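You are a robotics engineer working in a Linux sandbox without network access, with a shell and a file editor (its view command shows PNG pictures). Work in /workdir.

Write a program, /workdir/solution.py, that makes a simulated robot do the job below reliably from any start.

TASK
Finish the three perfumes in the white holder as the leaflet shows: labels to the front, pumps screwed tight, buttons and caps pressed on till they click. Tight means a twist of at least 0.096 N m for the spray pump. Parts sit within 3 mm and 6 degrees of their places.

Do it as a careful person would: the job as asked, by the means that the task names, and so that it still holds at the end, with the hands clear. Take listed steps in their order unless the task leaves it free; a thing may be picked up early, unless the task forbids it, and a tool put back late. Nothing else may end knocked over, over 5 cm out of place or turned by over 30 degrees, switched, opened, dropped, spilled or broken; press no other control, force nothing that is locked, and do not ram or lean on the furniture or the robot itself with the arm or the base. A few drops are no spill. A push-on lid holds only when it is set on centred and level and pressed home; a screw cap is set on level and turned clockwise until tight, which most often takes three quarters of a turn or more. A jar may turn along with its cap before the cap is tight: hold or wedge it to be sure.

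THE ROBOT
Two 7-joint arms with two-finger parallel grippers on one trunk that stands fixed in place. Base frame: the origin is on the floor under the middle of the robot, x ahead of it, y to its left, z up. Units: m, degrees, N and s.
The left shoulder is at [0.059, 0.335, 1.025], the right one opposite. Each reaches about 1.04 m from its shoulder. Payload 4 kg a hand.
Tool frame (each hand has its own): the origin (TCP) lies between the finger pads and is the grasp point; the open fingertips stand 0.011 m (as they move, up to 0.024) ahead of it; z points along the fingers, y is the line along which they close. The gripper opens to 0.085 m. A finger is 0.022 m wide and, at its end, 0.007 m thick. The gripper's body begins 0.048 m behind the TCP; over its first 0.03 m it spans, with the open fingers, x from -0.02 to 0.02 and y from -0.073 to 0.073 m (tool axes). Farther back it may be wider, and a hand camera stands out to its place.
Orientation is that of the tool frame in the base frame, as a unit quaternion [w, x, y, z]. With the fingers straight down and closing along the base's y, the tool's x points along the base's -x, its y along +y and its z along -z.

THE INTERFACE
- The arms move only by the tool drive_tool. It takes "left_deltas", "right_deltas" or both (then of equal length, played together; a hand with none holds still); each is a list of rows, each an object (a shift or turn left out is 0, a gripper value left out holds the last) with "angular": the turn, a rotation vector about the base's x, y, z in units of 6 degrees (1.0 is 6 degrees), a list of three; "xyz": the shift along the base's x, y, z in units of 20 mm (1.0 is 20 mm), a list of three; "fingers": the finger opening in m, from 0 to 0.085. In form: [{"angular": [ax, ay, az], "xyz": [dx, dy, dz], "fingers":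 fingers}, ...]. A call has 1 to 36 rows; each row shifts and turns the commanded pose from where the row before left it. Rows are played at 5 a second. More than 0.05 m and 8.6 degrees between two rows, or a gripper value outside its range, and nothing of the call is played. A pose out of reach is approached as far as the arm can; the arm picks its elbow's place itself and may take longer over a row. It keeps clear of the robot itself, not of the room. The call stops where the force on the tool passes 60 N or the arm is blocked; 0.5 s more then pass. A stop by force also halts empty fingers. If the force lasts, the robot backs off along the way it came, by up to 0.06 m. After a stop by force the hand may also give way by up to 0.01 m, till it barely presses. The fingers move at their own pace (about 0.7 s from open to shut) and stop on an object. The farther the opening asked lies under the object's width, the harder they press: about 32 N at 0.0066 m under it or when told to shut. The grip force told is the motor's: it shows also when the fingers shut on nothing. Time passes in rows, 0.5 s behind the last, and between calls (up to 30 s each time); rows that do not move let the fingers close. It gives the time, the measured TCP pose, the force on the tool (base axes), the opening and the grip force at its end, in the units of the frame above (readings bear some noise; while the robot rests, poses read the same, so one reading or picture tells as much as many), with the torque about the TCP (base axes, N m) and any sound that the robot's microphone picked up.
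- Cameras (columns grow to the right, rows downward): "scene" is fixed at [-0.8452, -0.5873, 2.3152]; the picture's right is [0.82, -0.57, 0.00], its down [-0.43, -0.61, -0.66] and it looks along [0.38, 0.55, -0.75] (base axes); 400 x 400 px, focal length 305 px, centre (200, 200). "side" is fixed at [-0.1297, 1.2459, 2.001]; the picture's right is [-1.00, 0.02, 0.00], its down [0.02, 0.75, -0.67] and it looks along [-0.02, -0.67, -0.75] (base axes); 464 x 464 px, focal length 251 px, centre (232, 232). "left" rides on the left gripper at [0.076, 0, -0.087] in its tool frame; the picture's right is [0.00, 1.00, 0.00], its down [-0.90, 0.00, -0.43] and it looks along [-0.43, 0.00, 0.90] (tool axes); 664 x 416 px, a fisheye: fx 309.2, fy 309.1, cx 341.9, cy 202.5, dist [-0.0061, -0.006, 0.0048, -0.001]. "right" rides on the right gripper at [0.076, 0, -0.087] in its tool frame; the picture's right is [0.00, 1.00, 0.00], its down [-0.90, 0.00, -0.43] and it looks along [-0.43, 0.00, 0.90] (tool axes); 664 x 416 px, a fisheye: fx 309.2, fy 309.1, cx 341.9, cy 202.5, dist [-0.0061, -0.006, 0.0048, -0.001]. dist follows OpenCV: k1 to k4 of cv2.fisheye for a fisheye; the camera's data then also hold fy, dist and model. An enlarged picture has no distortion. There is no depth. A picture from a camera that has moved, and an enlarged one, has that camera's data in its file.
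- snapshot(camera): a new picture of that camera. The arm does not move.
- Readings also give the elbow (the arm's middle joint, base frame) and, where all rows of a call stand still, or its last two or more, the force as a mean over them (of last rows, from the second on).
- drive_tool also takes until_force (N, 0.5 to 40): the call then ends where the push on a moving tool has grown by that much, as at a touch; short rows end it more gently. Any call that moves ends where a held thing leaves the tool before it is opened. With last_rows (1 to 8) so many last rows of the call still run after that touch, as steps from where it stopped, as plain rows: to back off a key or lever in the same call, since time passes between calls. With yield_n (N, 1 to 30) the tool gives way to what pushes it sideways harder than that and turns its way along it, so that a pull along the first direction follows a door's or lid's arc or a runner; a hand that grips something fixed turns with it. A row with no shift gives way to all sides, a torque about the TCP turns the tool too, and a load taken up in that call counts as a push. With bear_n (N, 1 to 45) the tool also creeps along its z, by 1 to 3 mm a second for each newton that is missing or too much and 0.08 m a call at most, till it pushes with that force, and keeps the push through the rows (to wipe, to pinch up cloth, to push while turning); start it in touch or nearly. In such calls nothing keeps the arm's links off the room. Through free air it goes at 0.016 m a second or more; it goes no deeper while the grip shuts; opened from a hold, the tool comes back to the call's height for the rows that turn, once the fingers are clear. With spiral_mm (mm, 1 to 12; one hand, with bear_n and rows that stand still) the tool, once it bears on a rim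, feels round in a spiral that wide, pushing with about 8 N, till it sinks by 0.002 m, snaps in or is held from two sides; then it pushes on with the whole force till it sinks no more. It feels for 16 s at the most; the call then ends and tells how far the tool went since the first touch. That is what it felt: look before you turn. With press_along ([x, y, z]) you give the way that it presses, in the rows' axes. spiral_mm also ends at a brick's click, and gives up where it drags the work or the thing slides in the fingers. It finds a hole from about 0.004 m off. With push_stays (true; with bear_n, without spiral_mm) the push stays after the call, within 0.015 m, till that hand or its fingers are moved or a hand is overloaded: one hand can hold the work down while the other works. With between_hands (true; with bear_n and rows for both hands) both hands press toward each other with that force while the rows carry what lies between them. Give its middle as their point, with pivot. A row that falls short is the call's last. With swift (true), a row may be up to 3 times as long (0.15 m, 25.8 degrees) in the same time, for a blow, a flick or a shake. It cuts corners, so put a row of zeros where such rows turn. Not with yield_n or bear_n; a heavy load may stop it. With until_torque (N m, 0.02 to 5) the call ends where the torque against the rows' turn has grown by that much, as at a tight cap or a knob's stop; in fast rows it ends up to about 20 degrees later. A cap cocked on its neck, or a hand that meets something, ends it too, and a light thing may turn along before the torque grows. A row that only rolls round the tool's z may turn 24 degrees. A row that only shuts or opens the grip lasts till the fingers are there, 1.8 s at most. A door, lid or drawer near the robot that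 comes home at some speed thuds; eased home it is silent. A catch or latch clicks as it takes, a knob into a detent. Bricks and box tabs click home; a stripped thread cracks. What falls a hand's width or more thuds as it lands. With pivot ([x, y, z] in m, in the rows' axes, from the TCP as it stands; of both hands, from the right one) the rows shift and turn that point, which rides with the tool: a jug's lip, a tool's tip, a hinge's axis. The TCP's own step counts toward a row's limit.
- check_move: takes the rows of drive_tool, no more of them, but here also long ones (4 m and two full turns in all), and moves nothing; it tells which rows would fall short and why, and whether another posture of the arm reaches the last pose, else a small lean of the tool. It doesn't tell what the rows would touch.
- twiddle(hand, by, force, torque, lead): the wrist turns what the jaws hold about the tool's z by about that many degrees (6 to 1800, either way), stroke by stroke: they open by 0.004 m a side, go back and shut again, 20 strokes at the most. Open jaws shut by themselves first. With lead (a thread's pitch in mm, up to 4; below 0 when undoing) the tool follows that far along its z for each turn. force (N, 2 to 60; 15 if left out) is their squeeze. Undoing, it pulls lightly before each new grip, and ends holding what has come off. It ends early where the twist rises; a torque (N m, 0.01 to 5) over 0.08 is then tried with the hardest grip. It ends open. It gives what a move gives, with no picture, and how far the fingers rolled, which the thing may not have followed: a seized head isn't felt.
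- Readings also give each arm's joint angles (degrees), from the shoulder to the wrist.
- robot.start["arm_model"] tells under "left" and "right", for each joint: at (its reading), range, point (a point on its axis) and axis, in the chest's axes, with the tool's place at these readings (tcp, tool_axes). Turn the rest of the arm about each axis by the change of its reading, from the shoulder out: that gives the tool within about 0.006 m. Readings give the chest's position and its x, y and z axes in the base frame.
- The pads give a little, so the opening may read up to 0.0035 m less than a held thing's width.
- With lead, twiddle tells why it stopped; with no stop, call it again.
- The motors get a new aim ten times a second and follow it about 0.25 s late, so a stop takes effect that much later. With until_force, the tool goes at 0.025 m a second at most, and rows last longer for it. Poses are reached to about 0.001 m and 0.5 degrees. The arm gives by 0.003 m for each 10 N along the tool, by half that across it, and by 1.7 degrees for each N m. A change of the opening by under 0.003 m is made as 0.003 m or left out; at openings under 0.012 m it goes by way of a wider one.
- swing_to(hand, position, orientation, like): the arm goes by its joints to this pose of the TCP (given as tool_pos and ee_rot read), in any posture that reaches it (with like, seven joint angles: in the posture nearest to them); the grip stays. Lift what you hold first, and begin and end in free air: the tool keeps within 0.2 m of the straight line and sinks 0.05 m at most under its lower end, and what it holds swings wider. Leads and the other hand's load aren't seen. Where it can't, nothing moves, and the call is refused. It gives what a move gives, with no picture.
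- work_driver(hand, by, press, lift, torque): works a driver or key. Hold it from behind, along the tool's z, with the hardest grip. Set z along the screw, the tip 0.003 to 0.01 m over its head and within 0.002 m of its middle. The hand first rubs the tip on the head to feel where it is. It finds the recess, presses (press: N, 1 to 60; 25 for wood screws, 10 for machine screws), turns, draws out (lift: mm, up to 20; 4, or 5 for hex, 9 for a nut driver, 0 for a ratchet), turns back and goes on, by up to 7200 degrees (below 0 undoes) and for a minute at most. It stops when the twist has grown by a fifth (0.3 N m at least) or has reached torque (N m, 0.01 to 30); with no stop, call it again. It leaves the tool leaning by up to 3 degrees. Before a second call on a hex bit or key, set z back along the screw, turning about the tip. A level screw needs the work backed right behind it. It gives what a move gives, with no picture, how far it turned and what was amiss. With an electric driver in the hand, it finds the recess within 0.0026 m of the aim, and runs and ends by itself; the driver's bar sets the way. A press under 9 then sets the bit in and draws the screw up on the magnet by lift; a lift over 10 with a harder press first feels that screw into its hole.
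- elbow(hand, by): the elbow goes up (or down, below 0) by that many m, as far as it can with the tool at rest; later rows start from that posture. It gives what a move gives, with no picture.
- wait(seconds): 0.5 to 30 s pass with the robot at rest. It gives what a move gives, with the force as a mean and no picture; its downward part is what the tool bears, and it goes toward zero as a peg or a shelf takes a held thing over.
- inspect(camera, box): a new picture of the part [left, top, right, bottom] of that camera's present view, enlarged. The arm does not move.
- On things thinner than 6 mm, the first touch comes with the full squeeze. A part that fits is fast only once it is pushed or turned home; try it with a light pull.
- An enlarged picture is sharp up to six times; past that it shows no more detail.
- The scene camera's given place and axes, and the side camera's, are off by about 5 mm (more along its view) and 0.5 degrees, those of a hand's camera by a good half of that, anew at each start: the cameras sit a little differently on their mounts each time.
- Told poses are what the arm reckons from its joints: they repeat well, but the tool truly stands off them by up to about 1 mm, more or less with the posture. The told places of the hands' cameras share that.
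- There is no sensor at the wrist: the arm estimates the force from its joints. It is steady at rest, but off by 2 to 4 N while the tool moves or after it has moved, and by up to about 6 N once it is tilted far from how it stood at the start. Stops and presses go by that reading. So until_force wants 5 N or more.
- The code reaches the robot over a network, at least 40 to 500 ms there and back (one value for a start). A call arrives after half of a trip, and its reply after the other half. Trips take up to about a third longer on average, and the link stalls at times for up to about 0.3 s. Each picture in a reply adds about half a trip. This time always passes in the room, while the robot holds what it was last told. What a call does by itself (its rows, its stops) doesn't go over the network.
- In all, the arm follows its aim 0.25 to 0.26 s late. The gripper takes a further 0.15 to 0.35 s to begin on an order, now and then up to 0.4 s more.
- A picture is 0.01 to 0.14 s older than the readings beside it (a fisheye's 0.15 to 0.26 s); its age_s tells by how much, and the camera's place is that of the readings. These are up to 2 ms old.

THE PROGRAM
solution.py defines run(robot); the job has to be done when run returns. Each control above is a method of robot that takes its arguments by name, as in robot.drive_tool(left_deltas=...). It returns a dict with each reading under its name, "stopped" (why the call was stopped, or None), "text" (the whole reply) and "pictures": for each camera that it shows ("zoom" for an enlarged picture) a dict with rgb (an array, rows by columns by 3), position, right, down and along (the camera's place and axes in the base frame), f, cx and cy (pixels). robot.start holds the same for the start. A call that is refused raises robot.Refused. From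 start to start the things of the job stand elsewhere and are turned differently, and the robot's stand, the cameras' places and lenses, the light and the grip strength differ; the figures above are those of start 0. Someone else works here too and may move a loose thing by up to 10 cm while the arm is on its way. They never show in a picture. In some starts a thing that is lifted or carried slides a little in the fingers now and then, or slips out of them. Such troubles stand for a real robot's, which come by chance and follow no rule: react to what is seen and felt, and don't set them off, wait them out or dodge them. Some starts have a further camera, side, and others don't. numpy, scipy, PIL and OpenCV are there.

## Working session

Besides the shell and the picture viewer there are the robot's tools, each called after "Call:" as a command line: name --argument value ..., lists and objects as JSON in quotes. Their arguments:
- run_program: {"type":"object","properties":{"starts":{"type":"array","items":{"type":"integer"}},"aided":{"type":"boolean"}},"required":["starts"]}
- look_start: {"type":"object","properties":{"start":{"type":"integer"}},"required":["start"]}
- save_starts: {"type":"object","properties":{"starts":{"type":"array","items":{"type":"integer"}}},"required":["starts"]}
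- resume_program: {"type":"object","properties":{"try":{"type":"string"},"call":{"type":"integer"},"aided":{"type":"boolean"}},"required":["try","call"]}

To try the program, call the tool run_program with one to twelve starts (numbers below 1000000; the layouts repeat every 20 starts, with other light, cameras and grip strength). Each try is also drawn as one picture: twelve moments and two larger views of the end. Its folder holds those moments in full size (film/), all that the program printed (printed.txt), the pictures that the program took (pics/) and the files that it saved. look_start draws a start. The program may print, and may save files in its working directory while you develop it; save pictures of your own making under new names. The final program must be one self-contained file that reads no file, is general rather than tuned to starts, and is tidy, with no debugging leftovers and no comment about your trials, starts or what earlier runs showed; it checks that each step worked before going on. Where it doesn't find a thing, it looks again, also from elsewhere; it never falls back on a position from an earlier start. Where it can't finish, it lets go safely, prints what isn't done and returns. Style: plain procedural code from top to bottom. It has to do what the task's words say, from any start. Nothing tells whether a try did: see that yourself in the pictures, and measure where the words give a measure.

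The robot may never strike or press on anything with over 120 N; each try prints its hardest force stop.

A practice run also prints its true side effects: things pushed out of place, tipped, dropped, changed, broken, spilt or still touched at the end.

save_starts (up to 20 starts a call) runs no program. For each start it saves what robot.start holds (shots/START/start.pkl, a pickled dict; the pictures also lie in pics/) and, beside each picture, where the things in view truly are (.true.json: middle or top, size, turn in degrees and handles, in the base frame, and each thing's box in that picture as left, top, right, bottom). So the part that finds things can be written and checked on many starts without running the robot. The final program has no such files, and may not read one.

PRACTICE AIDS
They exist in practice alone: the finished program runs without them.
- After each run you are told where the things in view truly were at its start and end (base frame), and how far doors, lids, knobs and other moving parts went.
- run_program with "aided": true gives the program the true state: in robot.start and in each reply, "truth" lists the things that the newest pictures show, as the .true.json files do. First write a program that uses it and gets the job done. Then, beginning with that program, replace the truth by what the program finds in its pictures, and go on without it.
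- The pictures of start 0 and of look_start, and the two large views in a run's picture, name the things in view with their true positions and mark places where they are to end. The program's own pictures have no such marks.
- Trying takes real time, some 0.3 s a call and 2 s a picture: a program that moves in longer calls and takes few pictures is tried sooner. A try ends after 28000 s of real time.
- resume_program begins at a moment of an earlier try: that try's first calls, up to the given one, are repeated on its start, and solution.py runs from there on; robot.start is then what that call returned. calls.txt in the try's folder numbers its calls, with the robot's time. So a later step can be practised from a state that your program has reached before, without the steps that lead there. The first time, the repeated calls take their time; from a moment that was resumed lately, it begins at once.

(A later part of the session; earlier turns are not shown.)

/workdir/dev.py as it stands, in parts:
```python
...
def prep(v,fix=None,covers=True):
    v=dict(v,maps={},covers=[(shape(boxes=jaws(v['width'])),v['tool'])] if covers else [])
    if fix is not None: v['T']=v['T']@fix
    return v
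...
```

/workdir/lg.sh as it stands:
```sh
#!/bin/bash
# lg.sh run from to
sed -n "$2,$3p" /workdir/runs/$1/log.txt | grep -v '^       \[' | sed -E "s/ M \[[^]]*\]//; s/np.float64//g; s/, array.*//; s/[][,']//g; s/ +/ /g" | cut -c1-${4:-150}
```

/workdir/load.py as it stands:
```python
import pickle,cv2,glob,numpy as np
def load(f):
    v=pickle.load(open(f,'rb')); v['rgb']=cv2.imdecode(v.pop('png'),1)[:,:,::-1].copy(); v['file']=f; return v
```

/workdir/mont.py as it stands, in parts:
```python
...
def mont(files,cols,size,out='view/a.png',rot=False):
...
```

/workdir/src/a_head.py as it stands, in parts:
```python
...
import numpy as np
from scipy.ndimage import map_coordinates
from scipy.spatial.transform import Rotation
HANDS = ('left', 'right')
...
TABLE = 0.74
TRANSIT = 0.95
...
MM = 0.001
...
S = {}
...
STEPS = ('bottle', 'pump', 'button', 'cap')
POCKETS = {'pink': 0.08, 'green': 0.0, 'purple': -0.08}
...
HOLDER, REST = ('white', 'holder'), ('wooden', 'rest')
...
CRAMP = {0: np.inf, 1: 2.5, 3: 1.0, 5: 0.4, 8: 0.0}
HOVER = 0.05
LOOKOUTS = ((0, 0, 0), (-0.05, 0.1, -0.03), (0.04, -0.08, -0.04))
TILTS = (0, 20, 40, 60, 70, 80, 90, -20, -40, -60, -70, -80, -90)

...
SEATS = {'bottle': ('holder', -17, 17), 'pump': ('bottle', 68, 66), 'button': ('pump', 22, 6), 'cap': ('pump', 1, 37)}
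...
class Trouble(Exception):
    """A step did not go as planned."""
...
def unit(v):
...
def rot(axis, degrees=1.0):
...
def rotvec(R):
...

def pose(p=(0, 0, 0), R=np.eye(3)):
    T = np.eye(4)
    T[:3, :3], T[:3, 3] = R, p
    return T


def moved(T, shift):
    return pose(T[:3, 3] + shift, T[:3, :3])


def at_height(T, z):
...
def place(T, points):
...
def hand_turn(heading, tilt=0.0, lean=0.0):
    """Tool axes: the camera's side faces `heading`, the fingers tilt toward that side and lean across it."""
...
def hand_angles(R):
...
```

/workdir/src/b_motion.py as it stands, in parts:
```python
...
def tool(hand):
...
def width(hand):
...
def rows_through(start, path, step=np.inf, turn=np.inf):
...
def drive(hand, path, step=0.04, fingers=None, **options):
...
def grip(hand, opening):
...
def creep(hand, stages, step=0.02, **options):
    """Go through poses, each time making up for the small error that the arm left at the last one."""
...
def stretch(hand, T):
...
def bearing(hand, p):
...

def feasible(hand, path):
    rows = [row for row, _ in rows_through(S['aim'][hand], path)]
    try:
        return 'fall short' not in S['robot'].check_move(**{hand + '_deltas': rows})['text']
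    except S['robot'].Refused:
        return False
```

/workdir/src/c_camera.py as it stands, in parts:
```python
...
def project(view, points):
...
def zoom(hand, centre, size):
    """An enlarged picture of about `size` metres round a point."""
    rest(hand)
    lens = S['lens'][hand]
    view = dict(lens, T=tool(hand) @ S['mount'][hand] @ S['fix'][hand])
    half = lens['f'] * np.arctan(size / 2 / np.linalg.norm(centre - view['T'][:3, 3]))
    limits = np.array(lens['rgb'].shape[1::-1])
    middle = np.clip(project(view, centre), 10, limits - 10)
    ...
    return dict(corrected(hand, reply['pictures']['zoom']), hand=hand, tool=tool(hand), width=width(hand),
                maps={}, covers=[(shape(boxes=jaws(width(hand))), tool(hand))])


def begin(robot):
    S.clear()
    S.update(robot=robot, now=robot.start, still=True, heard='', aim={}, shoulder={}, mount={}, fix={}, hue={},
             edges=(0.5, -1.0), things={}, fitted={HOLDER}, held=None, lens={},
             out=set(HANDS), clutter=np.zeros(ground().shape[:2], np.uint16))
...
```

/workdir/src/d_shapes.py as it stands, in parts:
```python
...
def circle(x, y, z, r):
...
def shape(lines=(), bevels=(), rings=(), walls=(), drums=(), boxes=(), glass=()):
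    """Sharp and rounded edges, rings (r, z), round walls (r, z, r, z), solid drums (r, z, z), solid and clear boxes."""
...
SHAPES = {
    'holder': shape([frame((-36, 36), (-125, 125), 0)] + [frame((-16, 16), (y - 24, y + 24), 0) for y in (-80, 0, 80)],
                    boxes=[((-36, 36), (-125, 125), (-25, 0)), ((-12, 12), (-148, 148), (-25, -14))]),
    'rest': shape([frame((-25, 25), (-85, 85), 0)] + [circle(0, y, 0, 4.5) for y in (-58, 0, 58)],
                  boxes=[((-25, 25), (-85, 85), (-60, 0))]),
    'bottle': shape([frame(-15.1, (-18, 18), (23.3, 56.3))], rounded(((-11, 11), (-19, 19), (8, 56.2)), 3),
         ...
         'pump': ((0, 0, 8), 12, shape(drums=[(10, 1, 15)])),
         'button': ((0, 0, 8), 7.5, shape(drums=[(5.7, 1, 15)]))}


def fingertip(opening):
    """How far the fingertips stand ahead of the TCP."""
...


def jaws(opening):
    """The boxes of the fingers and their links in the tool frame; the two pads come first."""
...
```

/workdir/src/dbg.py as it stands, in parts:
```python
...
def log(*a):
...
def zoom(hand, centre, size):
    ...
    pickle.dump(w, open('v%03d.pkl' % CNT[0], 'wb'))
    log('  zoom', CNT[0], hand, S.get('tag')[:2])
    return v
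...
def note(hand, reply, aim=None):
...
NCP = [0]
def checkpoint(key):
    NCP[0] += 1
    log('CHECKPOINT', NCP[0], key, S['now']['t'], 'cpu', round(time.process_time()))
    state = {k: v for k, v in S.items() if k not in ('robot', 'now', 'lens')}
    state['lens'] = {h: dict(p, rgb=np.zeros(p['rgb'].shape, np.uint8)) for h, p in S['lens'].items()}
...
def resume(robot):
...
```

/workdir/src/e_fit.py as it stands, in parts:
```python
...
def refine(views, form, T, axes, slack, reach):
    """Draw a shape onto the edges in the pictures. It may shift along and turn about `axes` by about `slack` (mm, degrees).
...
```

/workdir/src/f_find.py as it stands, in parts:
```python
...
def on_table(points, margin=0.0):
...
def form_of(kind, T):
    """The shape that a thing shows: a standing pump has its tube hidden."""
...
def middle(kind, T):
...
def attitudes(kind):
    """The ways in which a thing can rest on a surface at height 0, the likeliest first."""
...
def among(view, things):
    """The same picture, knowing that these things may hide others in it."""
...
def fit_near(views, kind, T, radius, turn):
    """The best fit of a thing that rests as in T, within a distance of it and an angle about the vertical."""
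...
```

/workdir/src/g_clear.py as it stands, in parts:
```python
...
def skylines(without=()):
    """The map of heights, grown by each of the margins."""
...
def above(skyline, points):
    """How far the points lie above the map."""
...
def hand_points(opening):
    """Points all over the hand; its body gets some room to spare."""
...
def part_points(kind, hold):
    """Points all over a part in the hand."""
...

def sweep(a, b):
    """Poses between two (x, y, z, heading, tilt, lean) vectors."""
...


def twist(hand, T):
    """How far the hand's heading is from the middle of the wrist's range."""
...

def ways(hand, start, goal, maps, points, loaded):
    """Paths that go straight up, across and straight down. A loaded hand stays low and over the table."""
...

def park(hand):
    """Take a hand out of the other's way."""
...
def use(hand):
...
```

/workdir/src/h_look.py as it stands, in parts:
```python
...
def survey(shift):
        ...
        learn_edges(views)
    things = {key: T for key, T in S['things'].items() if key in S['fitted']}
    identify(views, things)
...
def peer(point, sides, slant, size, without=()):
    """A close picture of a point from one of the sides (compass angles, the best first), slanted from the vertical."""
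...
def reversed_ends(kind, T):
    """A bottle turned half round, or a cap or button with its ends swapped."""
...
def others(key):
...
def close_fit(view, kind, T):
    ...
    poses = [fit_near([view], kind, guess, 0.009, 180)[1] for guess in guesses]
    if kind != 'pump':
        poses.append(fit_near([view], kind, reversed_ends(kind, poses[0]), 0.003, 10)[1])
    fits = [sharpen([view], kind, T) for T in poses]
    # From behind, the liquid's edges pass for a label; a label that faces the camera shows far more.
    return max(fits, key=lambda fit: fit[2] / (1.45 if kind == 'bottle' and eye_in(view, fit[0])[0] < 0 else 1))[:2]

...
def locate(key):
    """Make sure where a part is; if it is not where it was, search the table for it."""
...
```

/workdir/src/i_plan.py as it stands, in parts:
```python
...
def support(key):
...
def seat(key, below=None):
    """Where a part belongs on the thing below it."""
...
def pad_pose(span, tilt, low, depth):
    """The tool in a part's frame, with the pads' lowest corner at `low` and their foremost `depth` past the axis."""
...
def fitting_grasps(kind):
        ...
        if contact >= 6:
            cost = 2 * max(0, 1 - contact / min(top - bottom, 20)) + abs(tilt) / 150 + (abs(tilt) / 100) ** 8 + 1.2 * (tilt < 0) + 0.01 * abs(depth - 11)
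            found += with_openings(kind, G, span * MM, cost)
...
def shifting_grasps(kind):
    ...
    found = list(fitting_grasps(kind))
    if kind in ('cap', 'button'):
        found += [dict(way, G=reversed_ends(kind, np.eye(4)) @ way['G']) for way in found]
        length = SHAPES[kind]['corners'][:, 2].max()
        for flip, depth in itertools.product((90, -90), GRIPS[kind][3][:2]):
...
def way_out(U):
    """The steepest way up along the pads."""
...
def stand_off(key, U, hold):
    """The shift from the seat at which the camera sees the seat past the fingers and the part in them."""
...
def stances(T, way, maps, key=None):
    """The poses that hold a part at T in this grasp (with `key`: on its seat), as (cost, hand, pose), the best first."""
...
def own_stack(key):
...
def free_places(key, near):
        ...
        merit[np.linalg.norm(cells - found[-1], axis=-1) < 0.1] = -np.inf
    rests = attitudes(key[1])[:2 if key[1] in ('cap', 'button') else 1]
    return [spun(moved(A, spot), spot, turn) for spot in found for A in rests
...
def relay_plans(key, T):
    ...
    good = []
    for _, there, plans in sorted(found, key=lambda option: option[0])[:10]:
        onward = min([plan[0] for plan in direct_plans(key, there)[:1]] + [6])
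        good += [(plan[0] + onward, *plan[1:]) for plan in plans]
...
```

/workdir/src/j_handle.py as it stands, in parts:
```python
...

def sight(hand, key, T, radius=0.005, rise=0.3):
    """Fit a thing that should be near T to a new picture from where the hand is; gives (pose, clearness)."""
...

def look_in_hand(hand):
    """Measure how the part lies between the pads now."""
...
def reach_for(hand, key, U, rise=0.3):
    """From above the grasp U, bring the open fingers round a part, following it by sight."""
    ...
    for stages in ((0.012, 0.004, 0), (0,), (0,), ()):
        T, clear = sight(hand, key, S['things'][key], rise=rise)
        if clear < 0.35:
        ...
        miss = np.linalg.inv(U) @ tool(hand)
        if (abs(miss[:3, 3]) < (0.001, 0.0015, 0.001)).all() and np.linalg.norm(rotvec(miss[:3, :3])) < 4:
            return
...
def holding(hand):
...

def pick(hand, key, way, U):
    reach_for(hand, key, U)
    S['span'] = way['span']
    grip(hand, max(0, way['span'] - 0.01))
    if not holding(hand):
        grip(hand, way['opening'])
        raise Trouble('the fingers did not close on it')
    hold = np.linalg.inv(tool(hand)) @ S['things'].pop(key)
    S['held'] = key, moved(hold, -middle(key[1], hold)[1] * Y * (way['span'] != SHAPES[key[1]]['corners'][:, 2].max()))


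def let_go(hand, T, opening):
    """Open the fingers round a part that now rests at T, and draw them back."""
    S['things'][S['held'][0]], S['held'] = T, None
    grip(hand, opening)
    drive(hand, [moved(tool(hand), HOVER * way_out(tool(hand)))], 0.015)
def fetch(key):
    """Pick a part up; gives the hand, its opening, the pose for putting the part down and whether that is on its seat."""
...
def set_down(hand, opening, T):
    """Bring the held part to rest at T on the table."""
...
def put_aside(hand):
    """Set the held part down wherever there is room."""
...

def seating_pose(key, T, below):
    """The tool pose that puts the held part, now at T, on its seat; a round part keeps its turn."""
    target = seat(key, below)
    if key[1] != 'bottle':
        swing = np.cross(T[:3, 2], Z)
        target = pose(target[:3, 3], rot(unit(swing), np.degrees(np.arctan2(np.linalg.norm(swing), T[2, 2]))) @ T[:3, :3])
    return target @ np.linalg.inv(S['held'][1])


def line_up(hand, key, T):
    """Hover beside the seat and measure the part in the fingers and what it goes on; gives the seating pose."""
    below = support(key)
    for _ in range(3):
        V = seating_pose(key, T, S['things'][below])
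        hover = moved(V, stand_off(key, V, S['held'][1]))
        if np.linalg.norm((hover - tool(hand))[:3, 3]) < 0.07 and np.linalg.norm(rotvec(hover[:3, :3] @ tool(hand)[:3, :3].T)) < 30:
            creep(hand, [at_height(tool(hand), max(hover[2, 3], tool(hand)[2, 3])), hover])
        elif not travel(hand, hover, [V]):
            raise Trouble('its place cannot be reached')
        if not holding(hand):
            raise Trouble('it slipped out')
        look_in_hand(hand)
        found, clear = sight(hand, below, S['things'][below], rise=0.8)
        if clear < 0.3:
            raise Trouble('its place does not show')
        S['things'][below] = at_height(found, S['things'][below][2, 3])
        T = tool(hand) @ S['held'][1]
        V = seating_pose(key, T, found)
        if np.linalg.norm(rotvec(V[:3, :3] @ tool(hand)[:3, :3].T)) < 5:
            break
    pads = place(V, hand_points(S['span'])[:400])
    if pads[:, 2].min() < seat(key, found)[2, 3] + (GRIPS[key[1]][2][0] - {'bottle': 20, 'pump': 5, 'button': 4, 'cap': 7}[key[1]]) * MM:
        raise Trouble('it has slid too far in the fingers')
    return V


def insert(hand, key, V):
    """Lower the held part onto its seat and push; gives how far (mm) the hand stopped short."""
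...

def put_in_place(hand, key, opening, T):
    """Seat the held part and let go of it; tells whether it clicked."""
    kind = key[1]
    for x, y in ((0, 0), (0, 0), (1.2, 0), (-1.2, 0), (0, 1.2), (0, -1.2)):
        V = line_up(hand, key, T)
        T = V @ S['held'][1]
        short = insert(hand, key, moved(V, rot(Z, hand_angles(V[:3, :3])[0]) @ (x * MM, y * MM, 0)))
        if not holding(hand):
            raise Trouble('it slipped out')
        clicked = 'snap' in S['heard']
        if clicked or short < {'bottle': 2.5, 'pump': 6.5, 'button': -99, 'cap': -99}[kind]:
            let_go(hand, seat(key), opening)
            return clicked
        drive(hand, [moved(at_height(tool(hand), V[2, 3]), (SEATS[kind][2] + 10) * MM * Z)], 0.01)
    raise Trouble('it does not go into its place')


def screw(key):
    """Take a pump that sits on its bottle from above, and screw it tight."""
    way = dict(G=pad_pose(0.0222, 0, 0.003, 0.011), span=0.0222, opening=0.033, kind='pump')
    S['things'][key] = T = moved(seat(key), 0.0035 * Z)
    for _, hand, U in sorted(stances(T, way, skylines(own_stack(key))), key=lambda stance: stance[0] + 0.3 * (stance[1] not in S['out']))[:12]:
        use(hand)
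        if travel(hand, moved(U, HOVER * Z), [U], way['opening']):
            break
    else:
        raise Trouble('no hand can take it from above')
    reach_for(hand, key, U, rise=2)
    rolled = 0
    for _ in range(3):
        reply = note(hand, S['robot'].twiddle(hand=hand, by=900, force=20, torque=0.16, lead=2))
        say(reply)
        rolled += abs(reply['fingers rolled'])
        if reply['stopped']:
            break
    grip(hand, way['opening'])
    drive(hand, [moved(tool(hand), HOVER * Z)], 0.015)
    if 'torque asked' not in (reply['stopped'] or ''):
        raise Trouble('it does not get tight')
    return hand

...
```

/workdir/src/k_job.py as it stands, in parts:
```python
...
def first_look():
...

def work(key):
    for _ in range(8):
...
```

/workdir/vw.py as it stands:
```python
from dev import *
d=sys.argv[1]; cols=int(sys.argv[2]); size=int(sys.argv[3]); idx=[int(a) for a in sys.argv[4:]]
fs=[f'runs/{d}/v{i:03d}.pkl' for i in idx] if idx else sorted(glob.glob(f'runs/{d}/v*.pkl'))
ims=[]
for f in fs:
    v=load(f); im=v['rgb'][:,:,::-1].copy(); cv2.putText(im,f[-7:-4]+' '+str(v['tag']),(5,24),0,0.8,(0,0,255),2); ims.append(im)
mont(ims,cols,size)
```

```bash
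cd /workdir && ./lg.sh 023_start0 984 1088 330 | grep -v "check\|^ [-0-9]" | sed -E 's/err.* F/F/' | grep -v "^ l 8[89][0-9]\|^ l 90"; python vw.py 023_start0 4 430 104 105 106 107 108 109 110 112
```

```text
 l 803.6 0.683 0.3095 0.847 0.1 18.6 -0.2 F -0.8 -2.8 7.9 w 0.0216 
insert (pink pump) 0.7 -0.3 4.9 
 l 805.2 0.6829 0.3096 0.8469 0.1 18.6 -0.2 F -0.2 -2.2 1.8 w 0.0328 
 l 806.6 0.6844 0.31 0.8969 0.1 18.6 -0.2 F -0.2 -0.3 -0.3 w 0.0328 
 l 807.9 0.6839 0.3095 0.95 0.1 18.6 -0.2 F -0.6 -0.4 -1.0 w 0.0328 
 l 809.1 0.6847 0.3097 0.9499 0.2 -0.0 -0.1 F -0.4 0.3 -0.2 w 0.0328 
 l 810.1 0.685 0.3097 0.8962 0.3 -0.1 -0.1 F -0.5 -1.4 1.1 w 0.0328 
 l 811.5 0.6851 0.31 0.8967 0.3 -0.0 -0.1 F -0.8 -1.3 0.5 w 0.0328 
 zoom 106 left (sight (pink pump)
sight (pink pump) 0.6839 0.3093 0.8192 0.4 -0.6 -0.3 0.7523
 l 814.2 0.6831 0.3089 0.8572 -0.2 -0.1 -0.1 F -0.5 -1.0 1.1 w 0.0328 
 l 815.2 0.6842 0.3099 0.8511 -0.2 0.2 0.3 F 0.3 -0.7 1.4 w 0.0328 
 l 816.0 0.6845 0.3091 0.8461 0.3 -0.1 -0.1 F 0.0 0.2 1.7 w 0.0328 
 l 817.3 0.6843 0.3093 0.8463 0.3 -0.1 -0.1 F 0.0 0.2 1.8 w 0.0328 
 zoom 107 left (sight (pink pump)
sight (pink pump) 0.6837 0.3094 0.8189 -0.2 0.1 -0.3 0.7671
 l 874.8 0.6851 0.3104 0.8427 -124.1 0.3 -0.0 F -1.3 -0.9 -1.2 w 0.0328 the twist at the wrist rose to the torque asked for {fingers rolled: 709.0 strokes: 6}
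 TEXT fingers rolled: 709.0 | strokes: 6 | stopped: the twist at the wrist rose to the torque asked for
 l 875.6 0.6851 0.3104 0.8427 -124.1 0.3 -0.0 F -1.4 -0.9 -1.3 w 0.0328 
 l 877.0 0.6849 0.3105 0.8924 -124.1 0.3 -0.0 F 0.3 -1.6 -0.7 w 0.0328 
 l 878.4 0.685 0.3101 0.8923 -124.1 0.3 -0.0 F 0.5 -1.7 -1.1 w 0.0328 
 zoom 108 left (sight (pink pump)
sight (pink pump) 0.6861 0.3104 0.8146 2.7 0.5 -1.5 0.6794
TROUBLE (pink pump) it does not sit in its place
CHECKPOINT 24 (pink pump) 880.5 cpu 71
 zoom 109 left (pink pump)
examine (pink pump) 0.6836 0.3095 0.8188 0.0 0.0 1.0 0.5831 {pink: (0.261968085106383) green: (0.3331855791962175) purple: (0.0)}
plan (pink pump) 1.3077 left True 0.0222 0.033 0.0 -0.0 0.0 0.0 -0.0 0.0 0.0 0.0 27.0 True
 zoom 110 left (sight (pink pump)
sight (pink pump) 0.6851 0.31 0.8188 1.5 0.5 -0.0 0.5689
 zoom 111 left (sight (pink pump)
sight (pink pump) 0.6856 0.3099 0.8187 0.5 -0.1 -0.0 0.5015
 zoom 112 left (held (pink pump)
in hand (pink pump) 0.6 -0.2 2.1 0.2 -0.6 -0.2 ((0.69) 119) ((0.71) 126)
 zoom 113 left (sight (pink bottle)
sight (pink bottle) 0.6831 0.3087 0.748 -0.3 -1.2 0.0 0.1534
TROUBLE (pink pump) its place does not show
 l 910.8 0.6775 0.3105 0.9446 -0.2 0.1 0.1 F -0.1 -0.4 -2.5 w 0.0216 
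```

View /workdir/view/a.png

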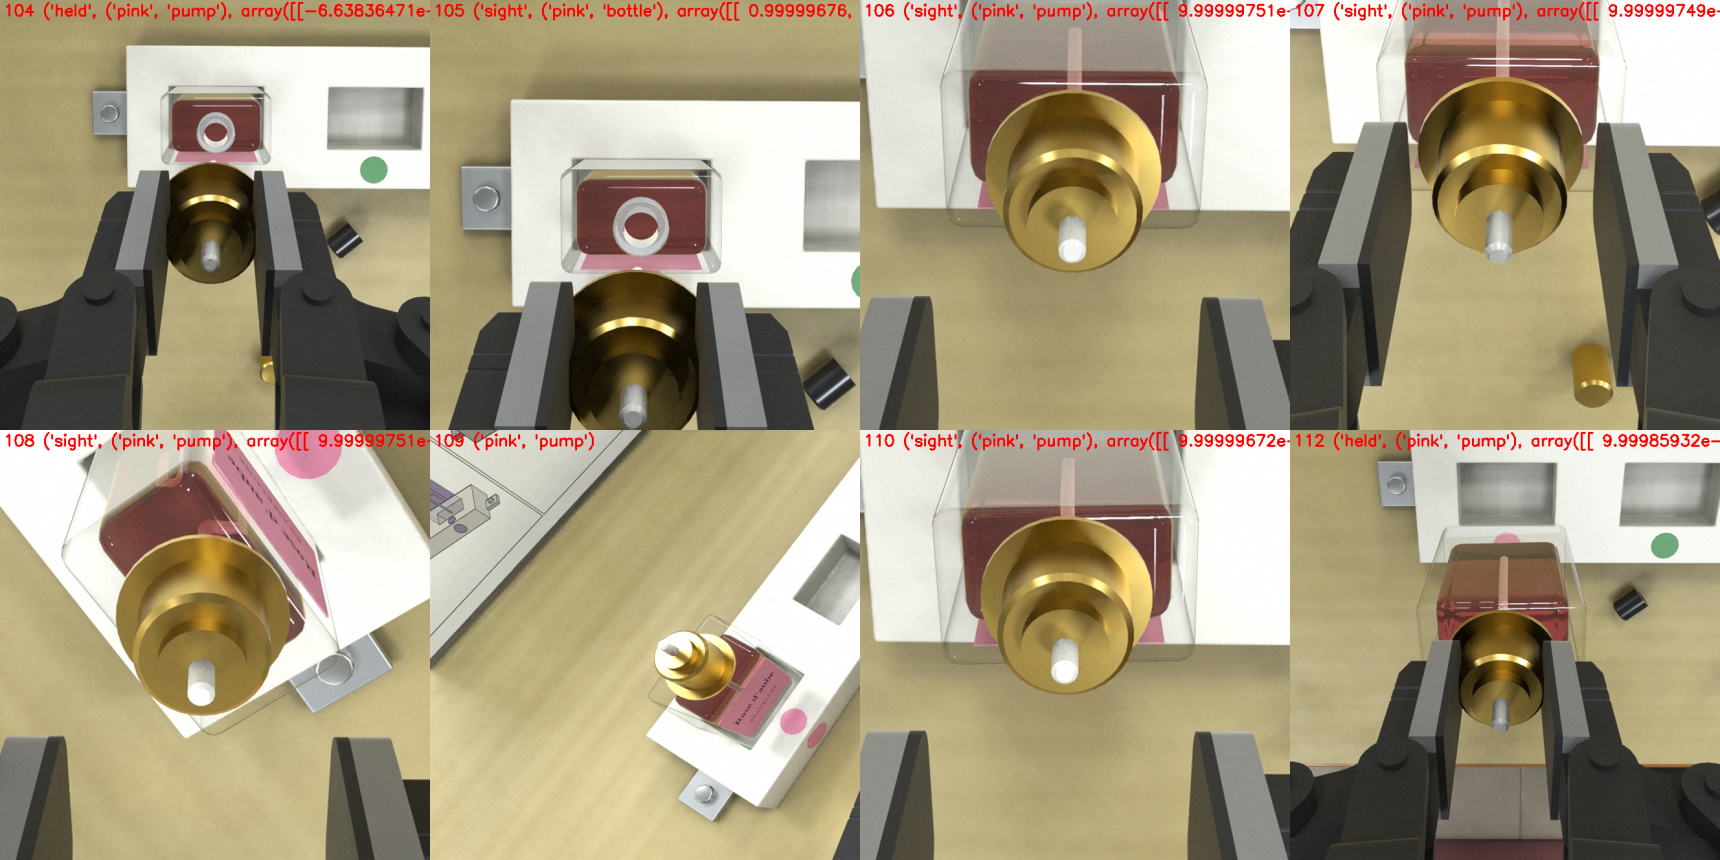

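```bash
cd /workdir && cat > t17.py <<'EOF'
from dev import *
ims=[]
for i in (49,11,104):
    v=prep(load(f'runs/023_start0/v{i:03d}.pkl'))
    im=v['rgb'][:,:,::-1].copy(); im=(255*(im/255)**0.6).astype(np.uint8)
    for z,c in ((-48,(0,0,255)),(-55,(0,255,0)),(-62,(255,0,0)),(-70,(0,255,255))):
        for y in range(-40,41,2):
            u=project(v,place(v['tool'],np.array([20,y,z])*MM)); cv2.circle(im,tuple(np.round(u).astype(int).tolist()),2,c,-1)
    for bx in jaws(v['width']):
        h=cv2.convexHull(np.round(project(v,place(v['tool'],np.array(list(itertools.product(*bx)))*MM))).astype(np.int32)); cv2.polylines(im,[h],True,(255,0,255),1)
    ims.append(im); print(v['width'])
mont(ims,3,520)
EOF
python t17.py; head -12 runs/023_start0/calls.txt | cut -c1-200; ls runs/023_start0/pics | wc -l
```

```text
0.03
0.0572
0.0216
1 0.1 s check_move
2 5.6 s drive_tool
3 5.7 s check_move
4 11.3 s drive_tool
5 12.6 s wait
6 12.8 s inspect
7 13.4 s check_move
8 15.4 s drive_tool
9 16.7 s wait
10 16.9 s inspect
11 17.1 s check_move
12 18.9 s drive_tool
292
```

View /workdir/view/a.png

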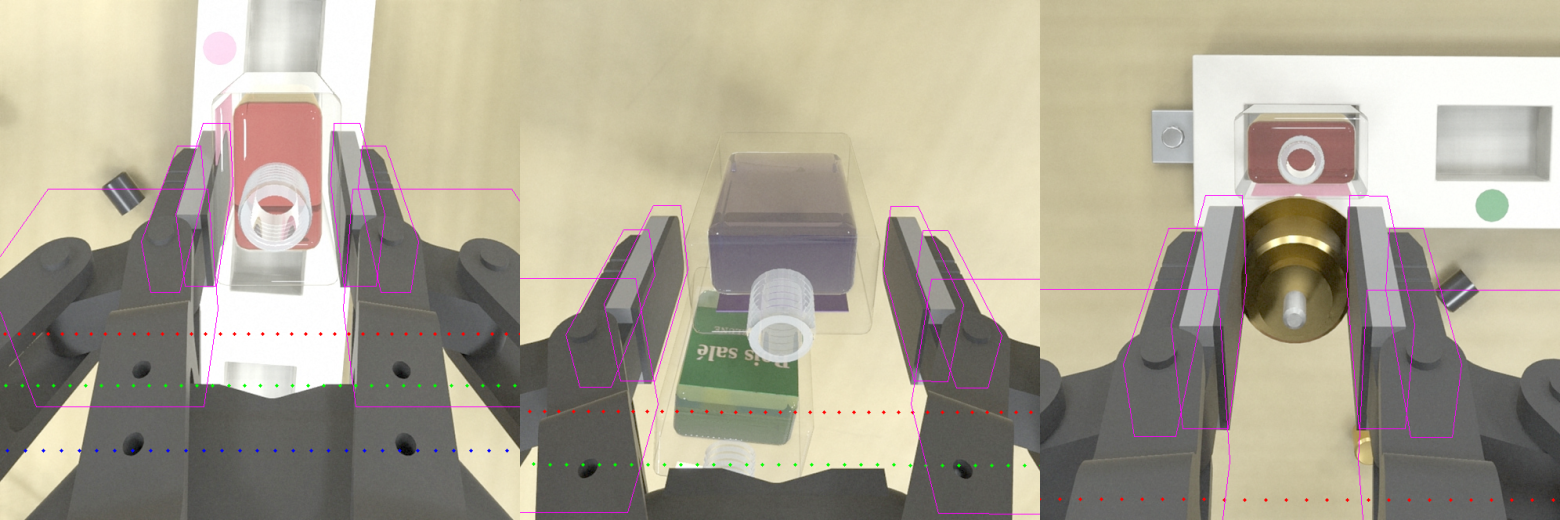

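```bash
cd /workdir && ls runs/023_start0/pics | sed -n 1,16p | tr '\n' ' '; python - <<'EOF'
import re
def sub(p,old,new,cnt=1):
    s=open(p).read(); assert old in s,(p,old); open(p,'w').write(s.replace(old,new) if cnt==0 else s.replace(old,new,cnt))
def block(p,start,end,new):
    s=open(p).read(); a=s.index(start); b=s.index(end,a) if end else len(s); open(p,'w').write(s[:a]+new+s[b:])
sub('src/a_head.py','import map_coordinates','import map_coordinates, maximum_filter1d')
sub('src/c_camera.py',"covers=[(shape(boxes=jaws(width(hand))), tool(hand))])","covers=[(shape(boxes=jaws(width(hand)) + [PALM]), tool(hand))])")
sub('src/c_camera.py',"things={}, fitted={HOLDER},","things={}, seated=set(), fitted={HOLDER}, rolled={},")
sub('src/d_shapes.py',"def fingertip(","PALM = (-20, 20), (-73, 73), (-100, -55)\n\n\ndef fingertip(")
sub('src/d_shapes.py',"shape(drums=[(5.7, 1, 15)]))}\n\n\n","shape(drums=[(5.7, 1, 15)]))}\n")
sub('dev.py',"jaws(v['width']))","jaws(v['width'])+[PALM])")
sub('src/b_motion.py','''def feasible(hand, path):
    rows = [row for row, _ in rows_through(S['aim'][hand], path)]''','''def feasible(hand, path):
    rows = [row for row, _ in rows_through(S['aim'][hand], path)]''')
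block('src/g_clear.py','def sweep(','def twist(','')
block('src/g_clear.py','def ways(','def park(','''def tracks(hand, a, b, loaded):
    """Ways between two (x, y, z, heading, tilt, lean) vectors: direct, turning halfway, and for a load also roundabout."""
    outward = ((a[:3] + b[:3]) / 2 - S['shoulder'][hand]) * [1, 1, 0]
    x, y, _ = S['shoulder'][hand] + unit(outward) * np.clip(np.linalg.norm(outward), 0.48, 0.56)
    x = max(x, S['edges'][0] + 0.06 if loaded else 0)
    yield [a, b]
    yield [a, *(np.r_[x, y, (a[2] + b[2]) / 2, v[3], (a[4:] + b[4:]) / 2 * loaded] for v in (a, b)), b]
    for u, v in np.random.default_rng(0).normal(0, 0.05, (24 * loaded, 2, 2)):
        yield [a, np.r_[a[:2] + u, a[2:]], np.r_[b[:2] + v, b[2:]], b]


def hug(stops, skyline, points, loaded, step):
    """Poses along a track that pass over everything, and what they risk. A loaded hand stays low and over the table."""
    counts = [max(1, int(np.ceil(max(np.linalg.norm((v - u)[:2]) / step * 2, np.linalg.norm((v - u)[3:]) / 3.9))))
              for u, v in zip(stops, stops[1:])]
    vectors = np.vstack([np.linspace(u, v, n, endpoint=False) for u, v, n in zip(stops, stops[1:], counts)] + [stops[-1]])
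    poses = [pose(v[:3], hand_turn(*v[3:])) for v in vectors]
    gaps = np.array([(above(skyline, cloud).min(), cloud[:, 2].min() - TABLE) for cloud in (place(T, points) for T in poses)])
    heights = maximum_filter1d(vectors[:, 2] - gaps[:, 0] + 0.014, 5)
    if not loaded:
        heights = np.maximum(heights, np.maximum(vectors[:, 2], TRANSIT))
    falls = gaps[:, 1] + heights - vectors[:, 2] + 0.04 + 0.2 * ~on_table(vectors, 0.04)
    climbs = abs(np.diff(np.r_[stops[0][2], heights, stops[-1][2]])) / step * 2
    risk = falls @ (1 + (climbs[1:] + climbs[:-1]) / 2) if loaded else len(poses)
    return risk, [at_height(T, z) for T, z in zip(poses, heights)]


def ways(hand, start, goal, maps, points, loaded):
    """Paths that go straight up, across and straight down, the best first."""
    a, b = (np.r_[T[:3, 3], hand_angles(T[:3, :3])] for T in (start, goal))
    turn = twist(hand, goal) + bearing(hand, b[:3]) - twist(hand, start) - bearing(hand, a[:3])
    for turn in [turn, turn - 360 * np.sign(turn)][:1 + (abs(turn) > 20)]:
        b[3] = a[3] + turn
        found = [hug(stops, maps[-1], points, loaded, PACE[loaded]) for stops in tracks(hand, a, b, loaded)]
        found = [way for way in found if all(0.26 < stretch(hand, T) < 0.731 for T in way[1][1:])]
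        for _, poses in sorted(found, key=lambda way: way[0])[:3]:
            yield poses[:-1:2] + [poses[-1], goal]


def thinned(path):
    return path[:-2:1 + len(path) // 12] + path[-2:]


def travel(hand, goal, then=(), fingers=None):
    """Go through free air to `goal`, in a posture from which the poses `then` can be reached."""
    loaded = S['held'] is not None
    points = hand_points(round(max(width(hand), fingers or 0), 3))
    if loaded:
        points = np.vstack([points, part_points(S['held'][0][1], S['held'][1])])
    for way in ways(hand, S['aim'][hand], goal, skylines(), points, loaded):
        if feasible(hand, thinned(way) + list(then)):
            for leg, opening in ((way[:1], None), (way[1:-1], fingers), (way[-1:], None)):
                if opening or any(not np.allclose(T, S['aim'][hand], atol=3e-4) for T in leg):
                    if drive(hand, leg, 1.1 * PACE[loaded], opening)['stopped']:
                        raise Trouble('a move was stopped: %s' % S['now']['stopped'])
            return True
    return False


''')
sub('src/a_head.py',"HOVER = 0.05\n","HOVER = 0.05\nPACE = {False: 0.04, True: 0.024}\n")
EOF
grep -n "carry" src/*.py
```

```text
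000_left.json 000_left.png 000_right.json 000_right.png 000_scene.json 000_scene.png 000_side.json 000_side.png 008_zoom.json 008_zoom.png 013_zoom.json 013_zoom.png 017_zoom.json 017_zoom.png 022_zoom.json 022_zoom.png src/j_handle.py:91:            carry = next(ways(hand, U, moved(V, away), maps, points, True), None)
src/j_handle.py:92:            log('plan', key, cost, hand, final, way['span'], way['opening'], np.round(hand_angles(U[:3, :3])), np.round(hand_angles(V[:3, :3])), np.round(1000 * way['G'][:3, 3]), bool(carry))
src/j_handle.py:93:            if carry:
src/j_handle.py:95:                if travel(hand, moved(U, HOVER * way_out(U)), [U, *carry, V], way['opening']):
```

```bash
cd /workdir && cat > ed.py <<'EOF'
def sub(p,old,new,cnt=1):
    p='/workdir/src/'+p; s=open(p).read(); assert old in s,(p,old); open(p,'w').write(s.replace(old,new) if cnt==0 else s.replace(old,new,cnt))
def block(p,start,end,new):
    p='/workdir/src/'+p; s=open(p).read(); a=s.index(start); b=s.index(end,a) if end else len(s); open(p,'w').write(s[:a]+new+s[b:])
EOF
python - <<'EOF'
from ed import *
sub('a_head.py','def pose(','''def swing(a, b):
    """The least turn that takes the direction a to b."""
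    axis = np.cross(a, b)
    return rot(unit(axis), np.degrees(np.arctan2(np.linalg.norm(axis), a @ b)))


def pose(''')
sub('a_head.py','def moved(','''def angle_between(A, B):
    return np.linalg.norm(rotvec(A[:3, :3] @ B[:3, :3].T))


def moved(''')
# planner
sub('i_plan.py',"cost = 2 * max(0, 1 - contact / min(top - bottom, 20)) + abs(tilt) / 150 + (abs(tilt) / 100) ** 8 + 1.2 * (tilt < 0) + 0.01 * abs(depth - 11)",
"""cost = 2 * max(0, 1 - contact / min(top - bottom, 20)) + 0.01 * abs(depth - 11)
            cost += abs(tilt - 30 * (kind == 'button')) / 150 + (abs(tilt) / 100) ** 8 + 1.2 * (tilt < 0)""")
sub('i_plan.py','''    if kind in ('cap', 'button'):
        found += [dict(way, G=reversed_ends(kind, np.eye(4)) @ way['G']) for way in found]
''','''    if kind != 'pump':
        centre = SHAPES[kind]['centre']
        found += [dict(way, G=pose(centre, rot(X, 180)) @ pose(-centre) @ way['G']) for way in found]
    if kind in ('cap', 'button'):
''')
sub('i_plan.py',"attitudes(key[1])[:2 if key[1] in ('cap', 'button') else 1]","attitudes(key[1])[:None if key[1] == 'bottle' else 2]")
sub('i_plan.py',"key=lambda option: option[0])[:10]:\n        onward","key=lambda option: option[0])[:30]:\n        onward")
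block('j_handle.py','def sight(','def look_in_hand','''def refit(view, key, T, rise):
    """Fit a thing that should be near T, and at its height within about `rise` mm; gives (pose, clearness)."""
    kind = key[1]
    view = among(view, others(key))
    if S['held']:
        view['covers'].append((SHAPES[S['held'][0][1]], view['tool'] @ S['held'][1]))
    turn = 10 if kind in STEPS else 0.5
    near = fit_near([view], kind, T, 0.005, turn)[1]
    found, clear, _ = refine([view], form_of(kind, T), near, pose(middle(kind, near)), (3, 3, rise, 0, 0, turn / 2), 0.0015)
    log('sight', key, found[:3, 3], np.round(1000 * (found - T)[:3, 3], 1), clear)
    return found, clear


def sight(hand, key, T, rise=0.3, centre=None):
    """Find a thing near T in a new picture from where the hand is."""
    form = form_of(key[1], T)
    S['tag'] = 'sight', key, T, rise
    centre = place(T, form['centre']) if centre is None else centre
    return refit(zoom(hand, centre, min(0.13, 0.02 + 2.3 * form['radius'])), key, T, rise)


''')
sub('j_handle.py',"sight(hand, key, S['things'][key], rise=rise)","sight(hand, key, S['things'][key], rise)")
sub('j_handle.py',"np.linalg.norm(rotvec(miss[:3, :3])) < 4","angle_between(U, tool(hand)) < 4")
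block('j_handle.py','def pick(','def let_go','''def pick(hand, key, way, U):
    grasp = np.linalg.inv(S['things'][key]) @ U
    reach_for(hand, key, U)
    S['span'] = way['span']
    grip(hand, max(0, way['span'] - 0.01))
    if not holding(hand):
        grip(hand, way['opening'])
        raise Trouble('the fingers did not close on it')
    # The pads centre the part and square it up.
    hold = np.linalg.inv(tool(hand)) @ S['things'].pop(key)
    point = place(hold, grasp[:3, 3])
    S['held'] = key, pose(point * [1, 0, 1], swing((hold @ grasp)[:3, 1], Y)) @ pose(-point) @ hold


''')
sub('j_handle.py',"[U, *carry, V]","[U, *thinned(carry), V]")
block('j_handle.py','def seating_pose(','def insert(','''def seating_pose(key, T, below):
    """The tool pose that puts the held part, now at T, on its seat; a round part keeps its turn."""
    target = seat(key, below)
    if key[1] != 'bottle':
        target = pose(target[:3, 3], swing(T[:3, 2], Z) @ T[:3, :3])
    return target @ np.linalg.inv(S['held'][1])


def line_up(hand, key, T):
    """Hover beside the seat and measure the part in the fingers and what it goes on; gives the seating pose."""
    below = support(key)
    for _ in range(3):
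        V = seating_pose(key, T, S['things'][below])
        hover = moved(V, stand_off(key, V, S['held'][1]))
        if np.linalg.norm((hover - tool(hand))[:3, 3]) < 0.07 and angle_between(hover, tool(hand)) < 30:
            creep(hand, [at_height(tool(hand), max(hover[2, 3], tool(hand)[2, 3])), hover])
        elif not travel(hand, hover, [V]):
            raise Trouble('its place cannot be reached')
        if not holding(hand):
            raise Trouble('it slipped out')
        look_in_hand(hand)
        found, clear = sight(hand, below, S['things'][below], 0.8, seat(key)[:3, 3] if below == HOLDER else None)
        if clear < 0.3:
            raise Trouble('its place does not show')
        if below != HOLDER:
            S['things'][below] = at_height(found, S['things'][below][2, 3])
        T = tool(hand) @ S['held'][1]
        V = seating_pose(key, T, found)
        if angle_between(V, tool(hand)) < 5:
            break
    pads = place(V, hand_points(S['span'])[:400])
    if pads[:, 2].min() < seat(key, found)[2, 3] + {'bottle': 22, 'pump': -2, 'button': -4, 'cap': 2}[key[1]] * MM:
        raise Trouble('it has slid too far in the fingers')
    return V


''')
block('j_handle.py','def put_in_place(',None,'''def put_in_place(hand, key, opening, T):
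    """Seat the held part and let go of it. A button or cap must click."""
    kind = key[1]
    for x, y in ((0, 0), (0, 0), (1.2, 0), (-1.2, 0), (0, 1.2), (0, -1.2)):
        V = line_up(hand, key, T)
        T = V @ S['held'][1]
        short = insert(hand, key, moved(V, rot(Z, hand_angles(V[:3, :3])[0]) @ (x * MM, y * MM, 0)))
        if not holding(hand):
            raise Trouble('it slipped out')
        if short < {'bottle': 2.5, 'pump': 6.5}[kind] if kind in ('bottle', 'pump') else 'snap' in S['heard']:
            S['seated'].add(key)
            return let_go(hand, seat(key), opening)
        drive(hand, [moved(at_height(tool(hand), V[2, 3]), (SEATS[kind][2] + 10) * MM * Z)], 0.01)
    raise Trouble('it does not go into its place')


def screw(key):
    """Take a pump that sits on its bottle from above, and screw it tight."""
    way = dict(G=pad_pose(0.0222, 0, 0.003, 0.011), span=0.0222, opening=0.033, kind='pump')
    T = S['things'][key]
    options = stances(T, way, skylines(own_stack(key)))
    for _, hand, U in sorted(options, key=lambda stance: stance[0] + 0.3 * (stance[1] not in S['out']))[:12]:
        use(hand)
        if travel(hand, moved(U, HOVER * Z), [U], way['opening']):
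            break
    else:
        raise Trouble('no hand can take it from above')
    reach_for(hand, key, U, 2)
    for _ in range(3):
        reply = note(hand, S['robot'].twiddle(hand=hand, by=900, force=20, torque=0.16, lead=2))
        S['rolled'][key] = S['rolled'].get(key, 0) + abs(reply['fingers rolled'])
        if reply['stopped']:
            break
    grip(hand, way['opening'])
    drive(hand, [moved(tool(hand), HOVER * Z)], 0.015)
    if 'torque asked' not in (reply['stopped'] or ''):
        raise Trouble('it does not get tight')


def confirm(key, rise=0.0):
    """Look whether a part sits on its seat, or `rise` above it; if it does not, it has to be found anew."""
    kind, hand = key[1], min(S['out'])
    T = moved(seat(key), rise * Z)
    for sides in ((), (180, 150, 210), (90, 270, 120, 240)):
        if sides:
            S['tag'] = 'sight', key, T, 2
            found, clear = refit(peer(middle(kind, T), sides, 35, 0.04 + 2.4 * form_of(kind, T)['radius'], own_stack(key)), key, T, 2)
        elif np.linalg.norm((tool(hand) - T)[:3, 3]) < 0.15:
            found, clear = sight(hand, key, T, 2)
        else:
            continue
        if clear > 0.4 and (abs(found - T)[:3, 3] < (0.0045, 0.0045, 0.003)).all():
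            S['things'][key] = at_height(found, T[2, 3])
            return
    S['seated'].discard(key)
    S['things'].pop(key)
    raise Trouble('it does not sit in its place')


def fit(key):
    """Bring one part from the table to its place and make it fast, or take it a step nearer to that."""
    if key not in S['seated']:
        locate(key)
        hand, opening, T, final = fetch(key)
        if not final:
            if not set_down(hand, opening, T):
                raise Trouble('it cannot be set down')
            return
        put_in_place(hand, key, opening, T)
    if key[1] == 'pump' and S['rolled'].get(key, 0) < 2000:
        confirm(key, 0.0035 * (key not in S['rolled']))
        screw(key)
    confirm(key)
    S['fitted'].add(key)


def recover():
    """After a mishap, get the hands free and clear of the work."""
    for hand in S['out']:
        try:
            if S['held'] and holding(hand):
                drive(hand, [moved(tool(hand), 0.02 * Z)], 0.01)
                put_aside(hand)
        except Trouble as trouble:
            print(trouble)
        S['held'] = None
        drive(hand, [moved(tool(hand), HOVER * way_out(tool(hand)))], 0.015)
''')
sub('h_look.py',"if key in S['fitted']}","if key in S['fitted'] | S['seated']}")
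block('k_job.py','def work(',None,'''def do_step(kind):
    """Fit this kind of part to each perfume that is ready for it. A part that gives trouble waits for its next turn."""
    for _ in range(8):
        for colour in ('purple', 'green', 'pink'):
            key = colour, kind
            if key in S['fitted'] | S['lost'] or any((colour, earlier) not in S['fitted'] for earlier in STEPS[:STEPS.index(kind)]):
                continue
            try:
                checkpoint(key)
                fit(key)
            except Trouble as trouble:
                print('%s %s: %s' % (*key, trouble))
                log('TROUBLE', key, trouble)
                if isinstance(trouble, Lost):
                    S['lost'].add(key)
                recover()


def run(robot):
    keys = [(colour, kind) for kind in STEPS for colour in POCKETS]
    if not resume(robot):
        begin(robot)
        first_look()
        for key in keys:
            if key not in S['things']:
                locate(key)
    for kind in STEPS:
        do_step(kind)
    for hand in HANDS:
        park(hand)
    for key in keys:
        if key not in S['fitted']:
            print('not done: the %s of the %s perfume' % key[::-1])
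''')
sub('c_camera.py',"seated=set(),","seated=set(), lost=set(),")
sub('dbg.py',"S.get('tag')[:2])","S.get('tag') if isinstance(S.get('tag'), str) else S.get('tag')[:2])")
sub('dbg.py',"    NCP[0] += 1\n","    NCP[0] += 1\n    if NCP[0] > 24: raise SystemExit('too many attempts')\n")
EOF
cat t8.py | head -30; cat t13.py; time bash p2.sh t8.py
```

```text
from data import *
import time
ims=[]
for s in [int(a) for a in sys.argv[1:]]:
    vs=setup(s); things={}; t=time.time()
    wanted = [(colour, kind) for kind in PAINTS for colour in PAINTS[kind]]
    identify(vs,things); n=len(things); miss=[]
    for key in wanted:
        if key not in things:
            tr=[U for k,Us in true_poses(s) for U in Us if k.replace('collar','pump')==key[1]]
            L=leads(vs,key,things); r=[i for i,T in enumerate(L) if min(np.linalg.norm(middle(key[1],U)-middle(key[1],T)) for U in tr)<0.009]
            miss.append((key,r[:2]))
            if r: things[key]=L[r[0]]
    map_clutter(vs,things); S['things']=things; t1=time.time(); maps=skylines(); t2=time.time()
    bad=[]
    for (c,kind),T in things.items():
        tr=[U for k,Us in true_poses(s) for U in Us if k.replace('collar','pump')==kind]
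        if tr:
            d=min(np.linalg.norm(middle(kind,U)-middle(kind,T)) for U in tr)*1000
            if d>5: bad.append((c,kind,round(d)))
    print(s,n,len(things),'%.0fs %.2fs'%(t1-t,t2-t1),bad,miss)
    pickle.dump({k:S[k] for k in('things','clutter','edges','hue')},open(f'/tmp/world{s}.pkl','wb'))
    im=cv2.applyColorMap(np.clip(np.sqrt(maps[0])*15,0,255).astype(np.uint8),cv2.COLORMAP_TURBO)[100:750,250:][::-1,::-1]
    im=np.ascontiguousarray(im)
    for (c,kind),T in things.items():
        i,j=cell(middle(kind,T)); cv2.putText(im,c[:2],(int(im.shape[1]-(j-250))+10,int(750-i)-10),0,0.7,(255,255,255),2)
    cv2.imwrite(f'/tmp/map{s}.png',im)
from data import *
import time
S.update(shoulder={'left':np.array([0.059,0.335,1.025]),'right':np.array([0.059,-0.335,1.025])},out=set(HANDS))
for s in [int(a) for a in sys.argv[1:]]:
    S.update(pickle.load(open(f'/tmp/world{s}.pkl','rb'))); S['fitted']={HOLDER}; out=[]; t=time.time()
    for kind in STEPS:
        for c in ('purple','green','pink'):
            key=(c,kind); P=direct_plans(key,S['things'][key])
            if not P or P[0][0]>3.3:
                t1=time.time(); R=relay_plans(key,S['things'][key])
                out.append('%s %s %s R:%s %.0fs'%(*key,'%.1f'%P[0][0] if P else 'NONE','%.1f %s w%.0f'%(R[0][0],R[0][1][0],R[0][2]['span']*1000) if R else 'NONE',time.time()-t1))
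            S['things'][key]=seat(key); S['fitted'].add(key)
    print(s,'%.0fs'%(time.time()-t),' | '.join(out),flush=True)
0 14 14 10s 0.02s [] []
1 14 14 13s 0.02s [] []
2 13 14 23s 0.02s [] [(('pink', 'pump'), [0])]
3 14 14 10s 0.02s [] []
4 14 14 11s 0.02s [('pink', 'cap', 6)] []
5 14 14 18s 0.02s [] []
6 14 14 13s 0.02s [] []
7 14 14 12s 0.02s [] []
8 14 14 11s 0.02s [] []
9 14 14 11s 0.02s [] []
10 13 14 16s 0.03s [] [(('pink', 'pump'), [0])]
11 13 14 29s 0.02s [] [(('pink', 'pump'), [1, 33])]
12 14 14 15s 0.02s [] []
13 13 14 12s 0.02s [('green', 'button', 7)] [(('green', 'button'), [0])]
14 14 14 10s 0.02s [] []
15 14 14 10s 0.02s [] []
16 14 14 10s 0.02s [] []
17 14 14 12s 0.02s [('purple', 'cap', 5), ('green', 'bottle', 6)] []
18 14 14 11s 0.02s [] []
19 14 14 12s 0.02s [] []
real	2m21.840s
user	4m30.343s
sys	0m2.081s
```

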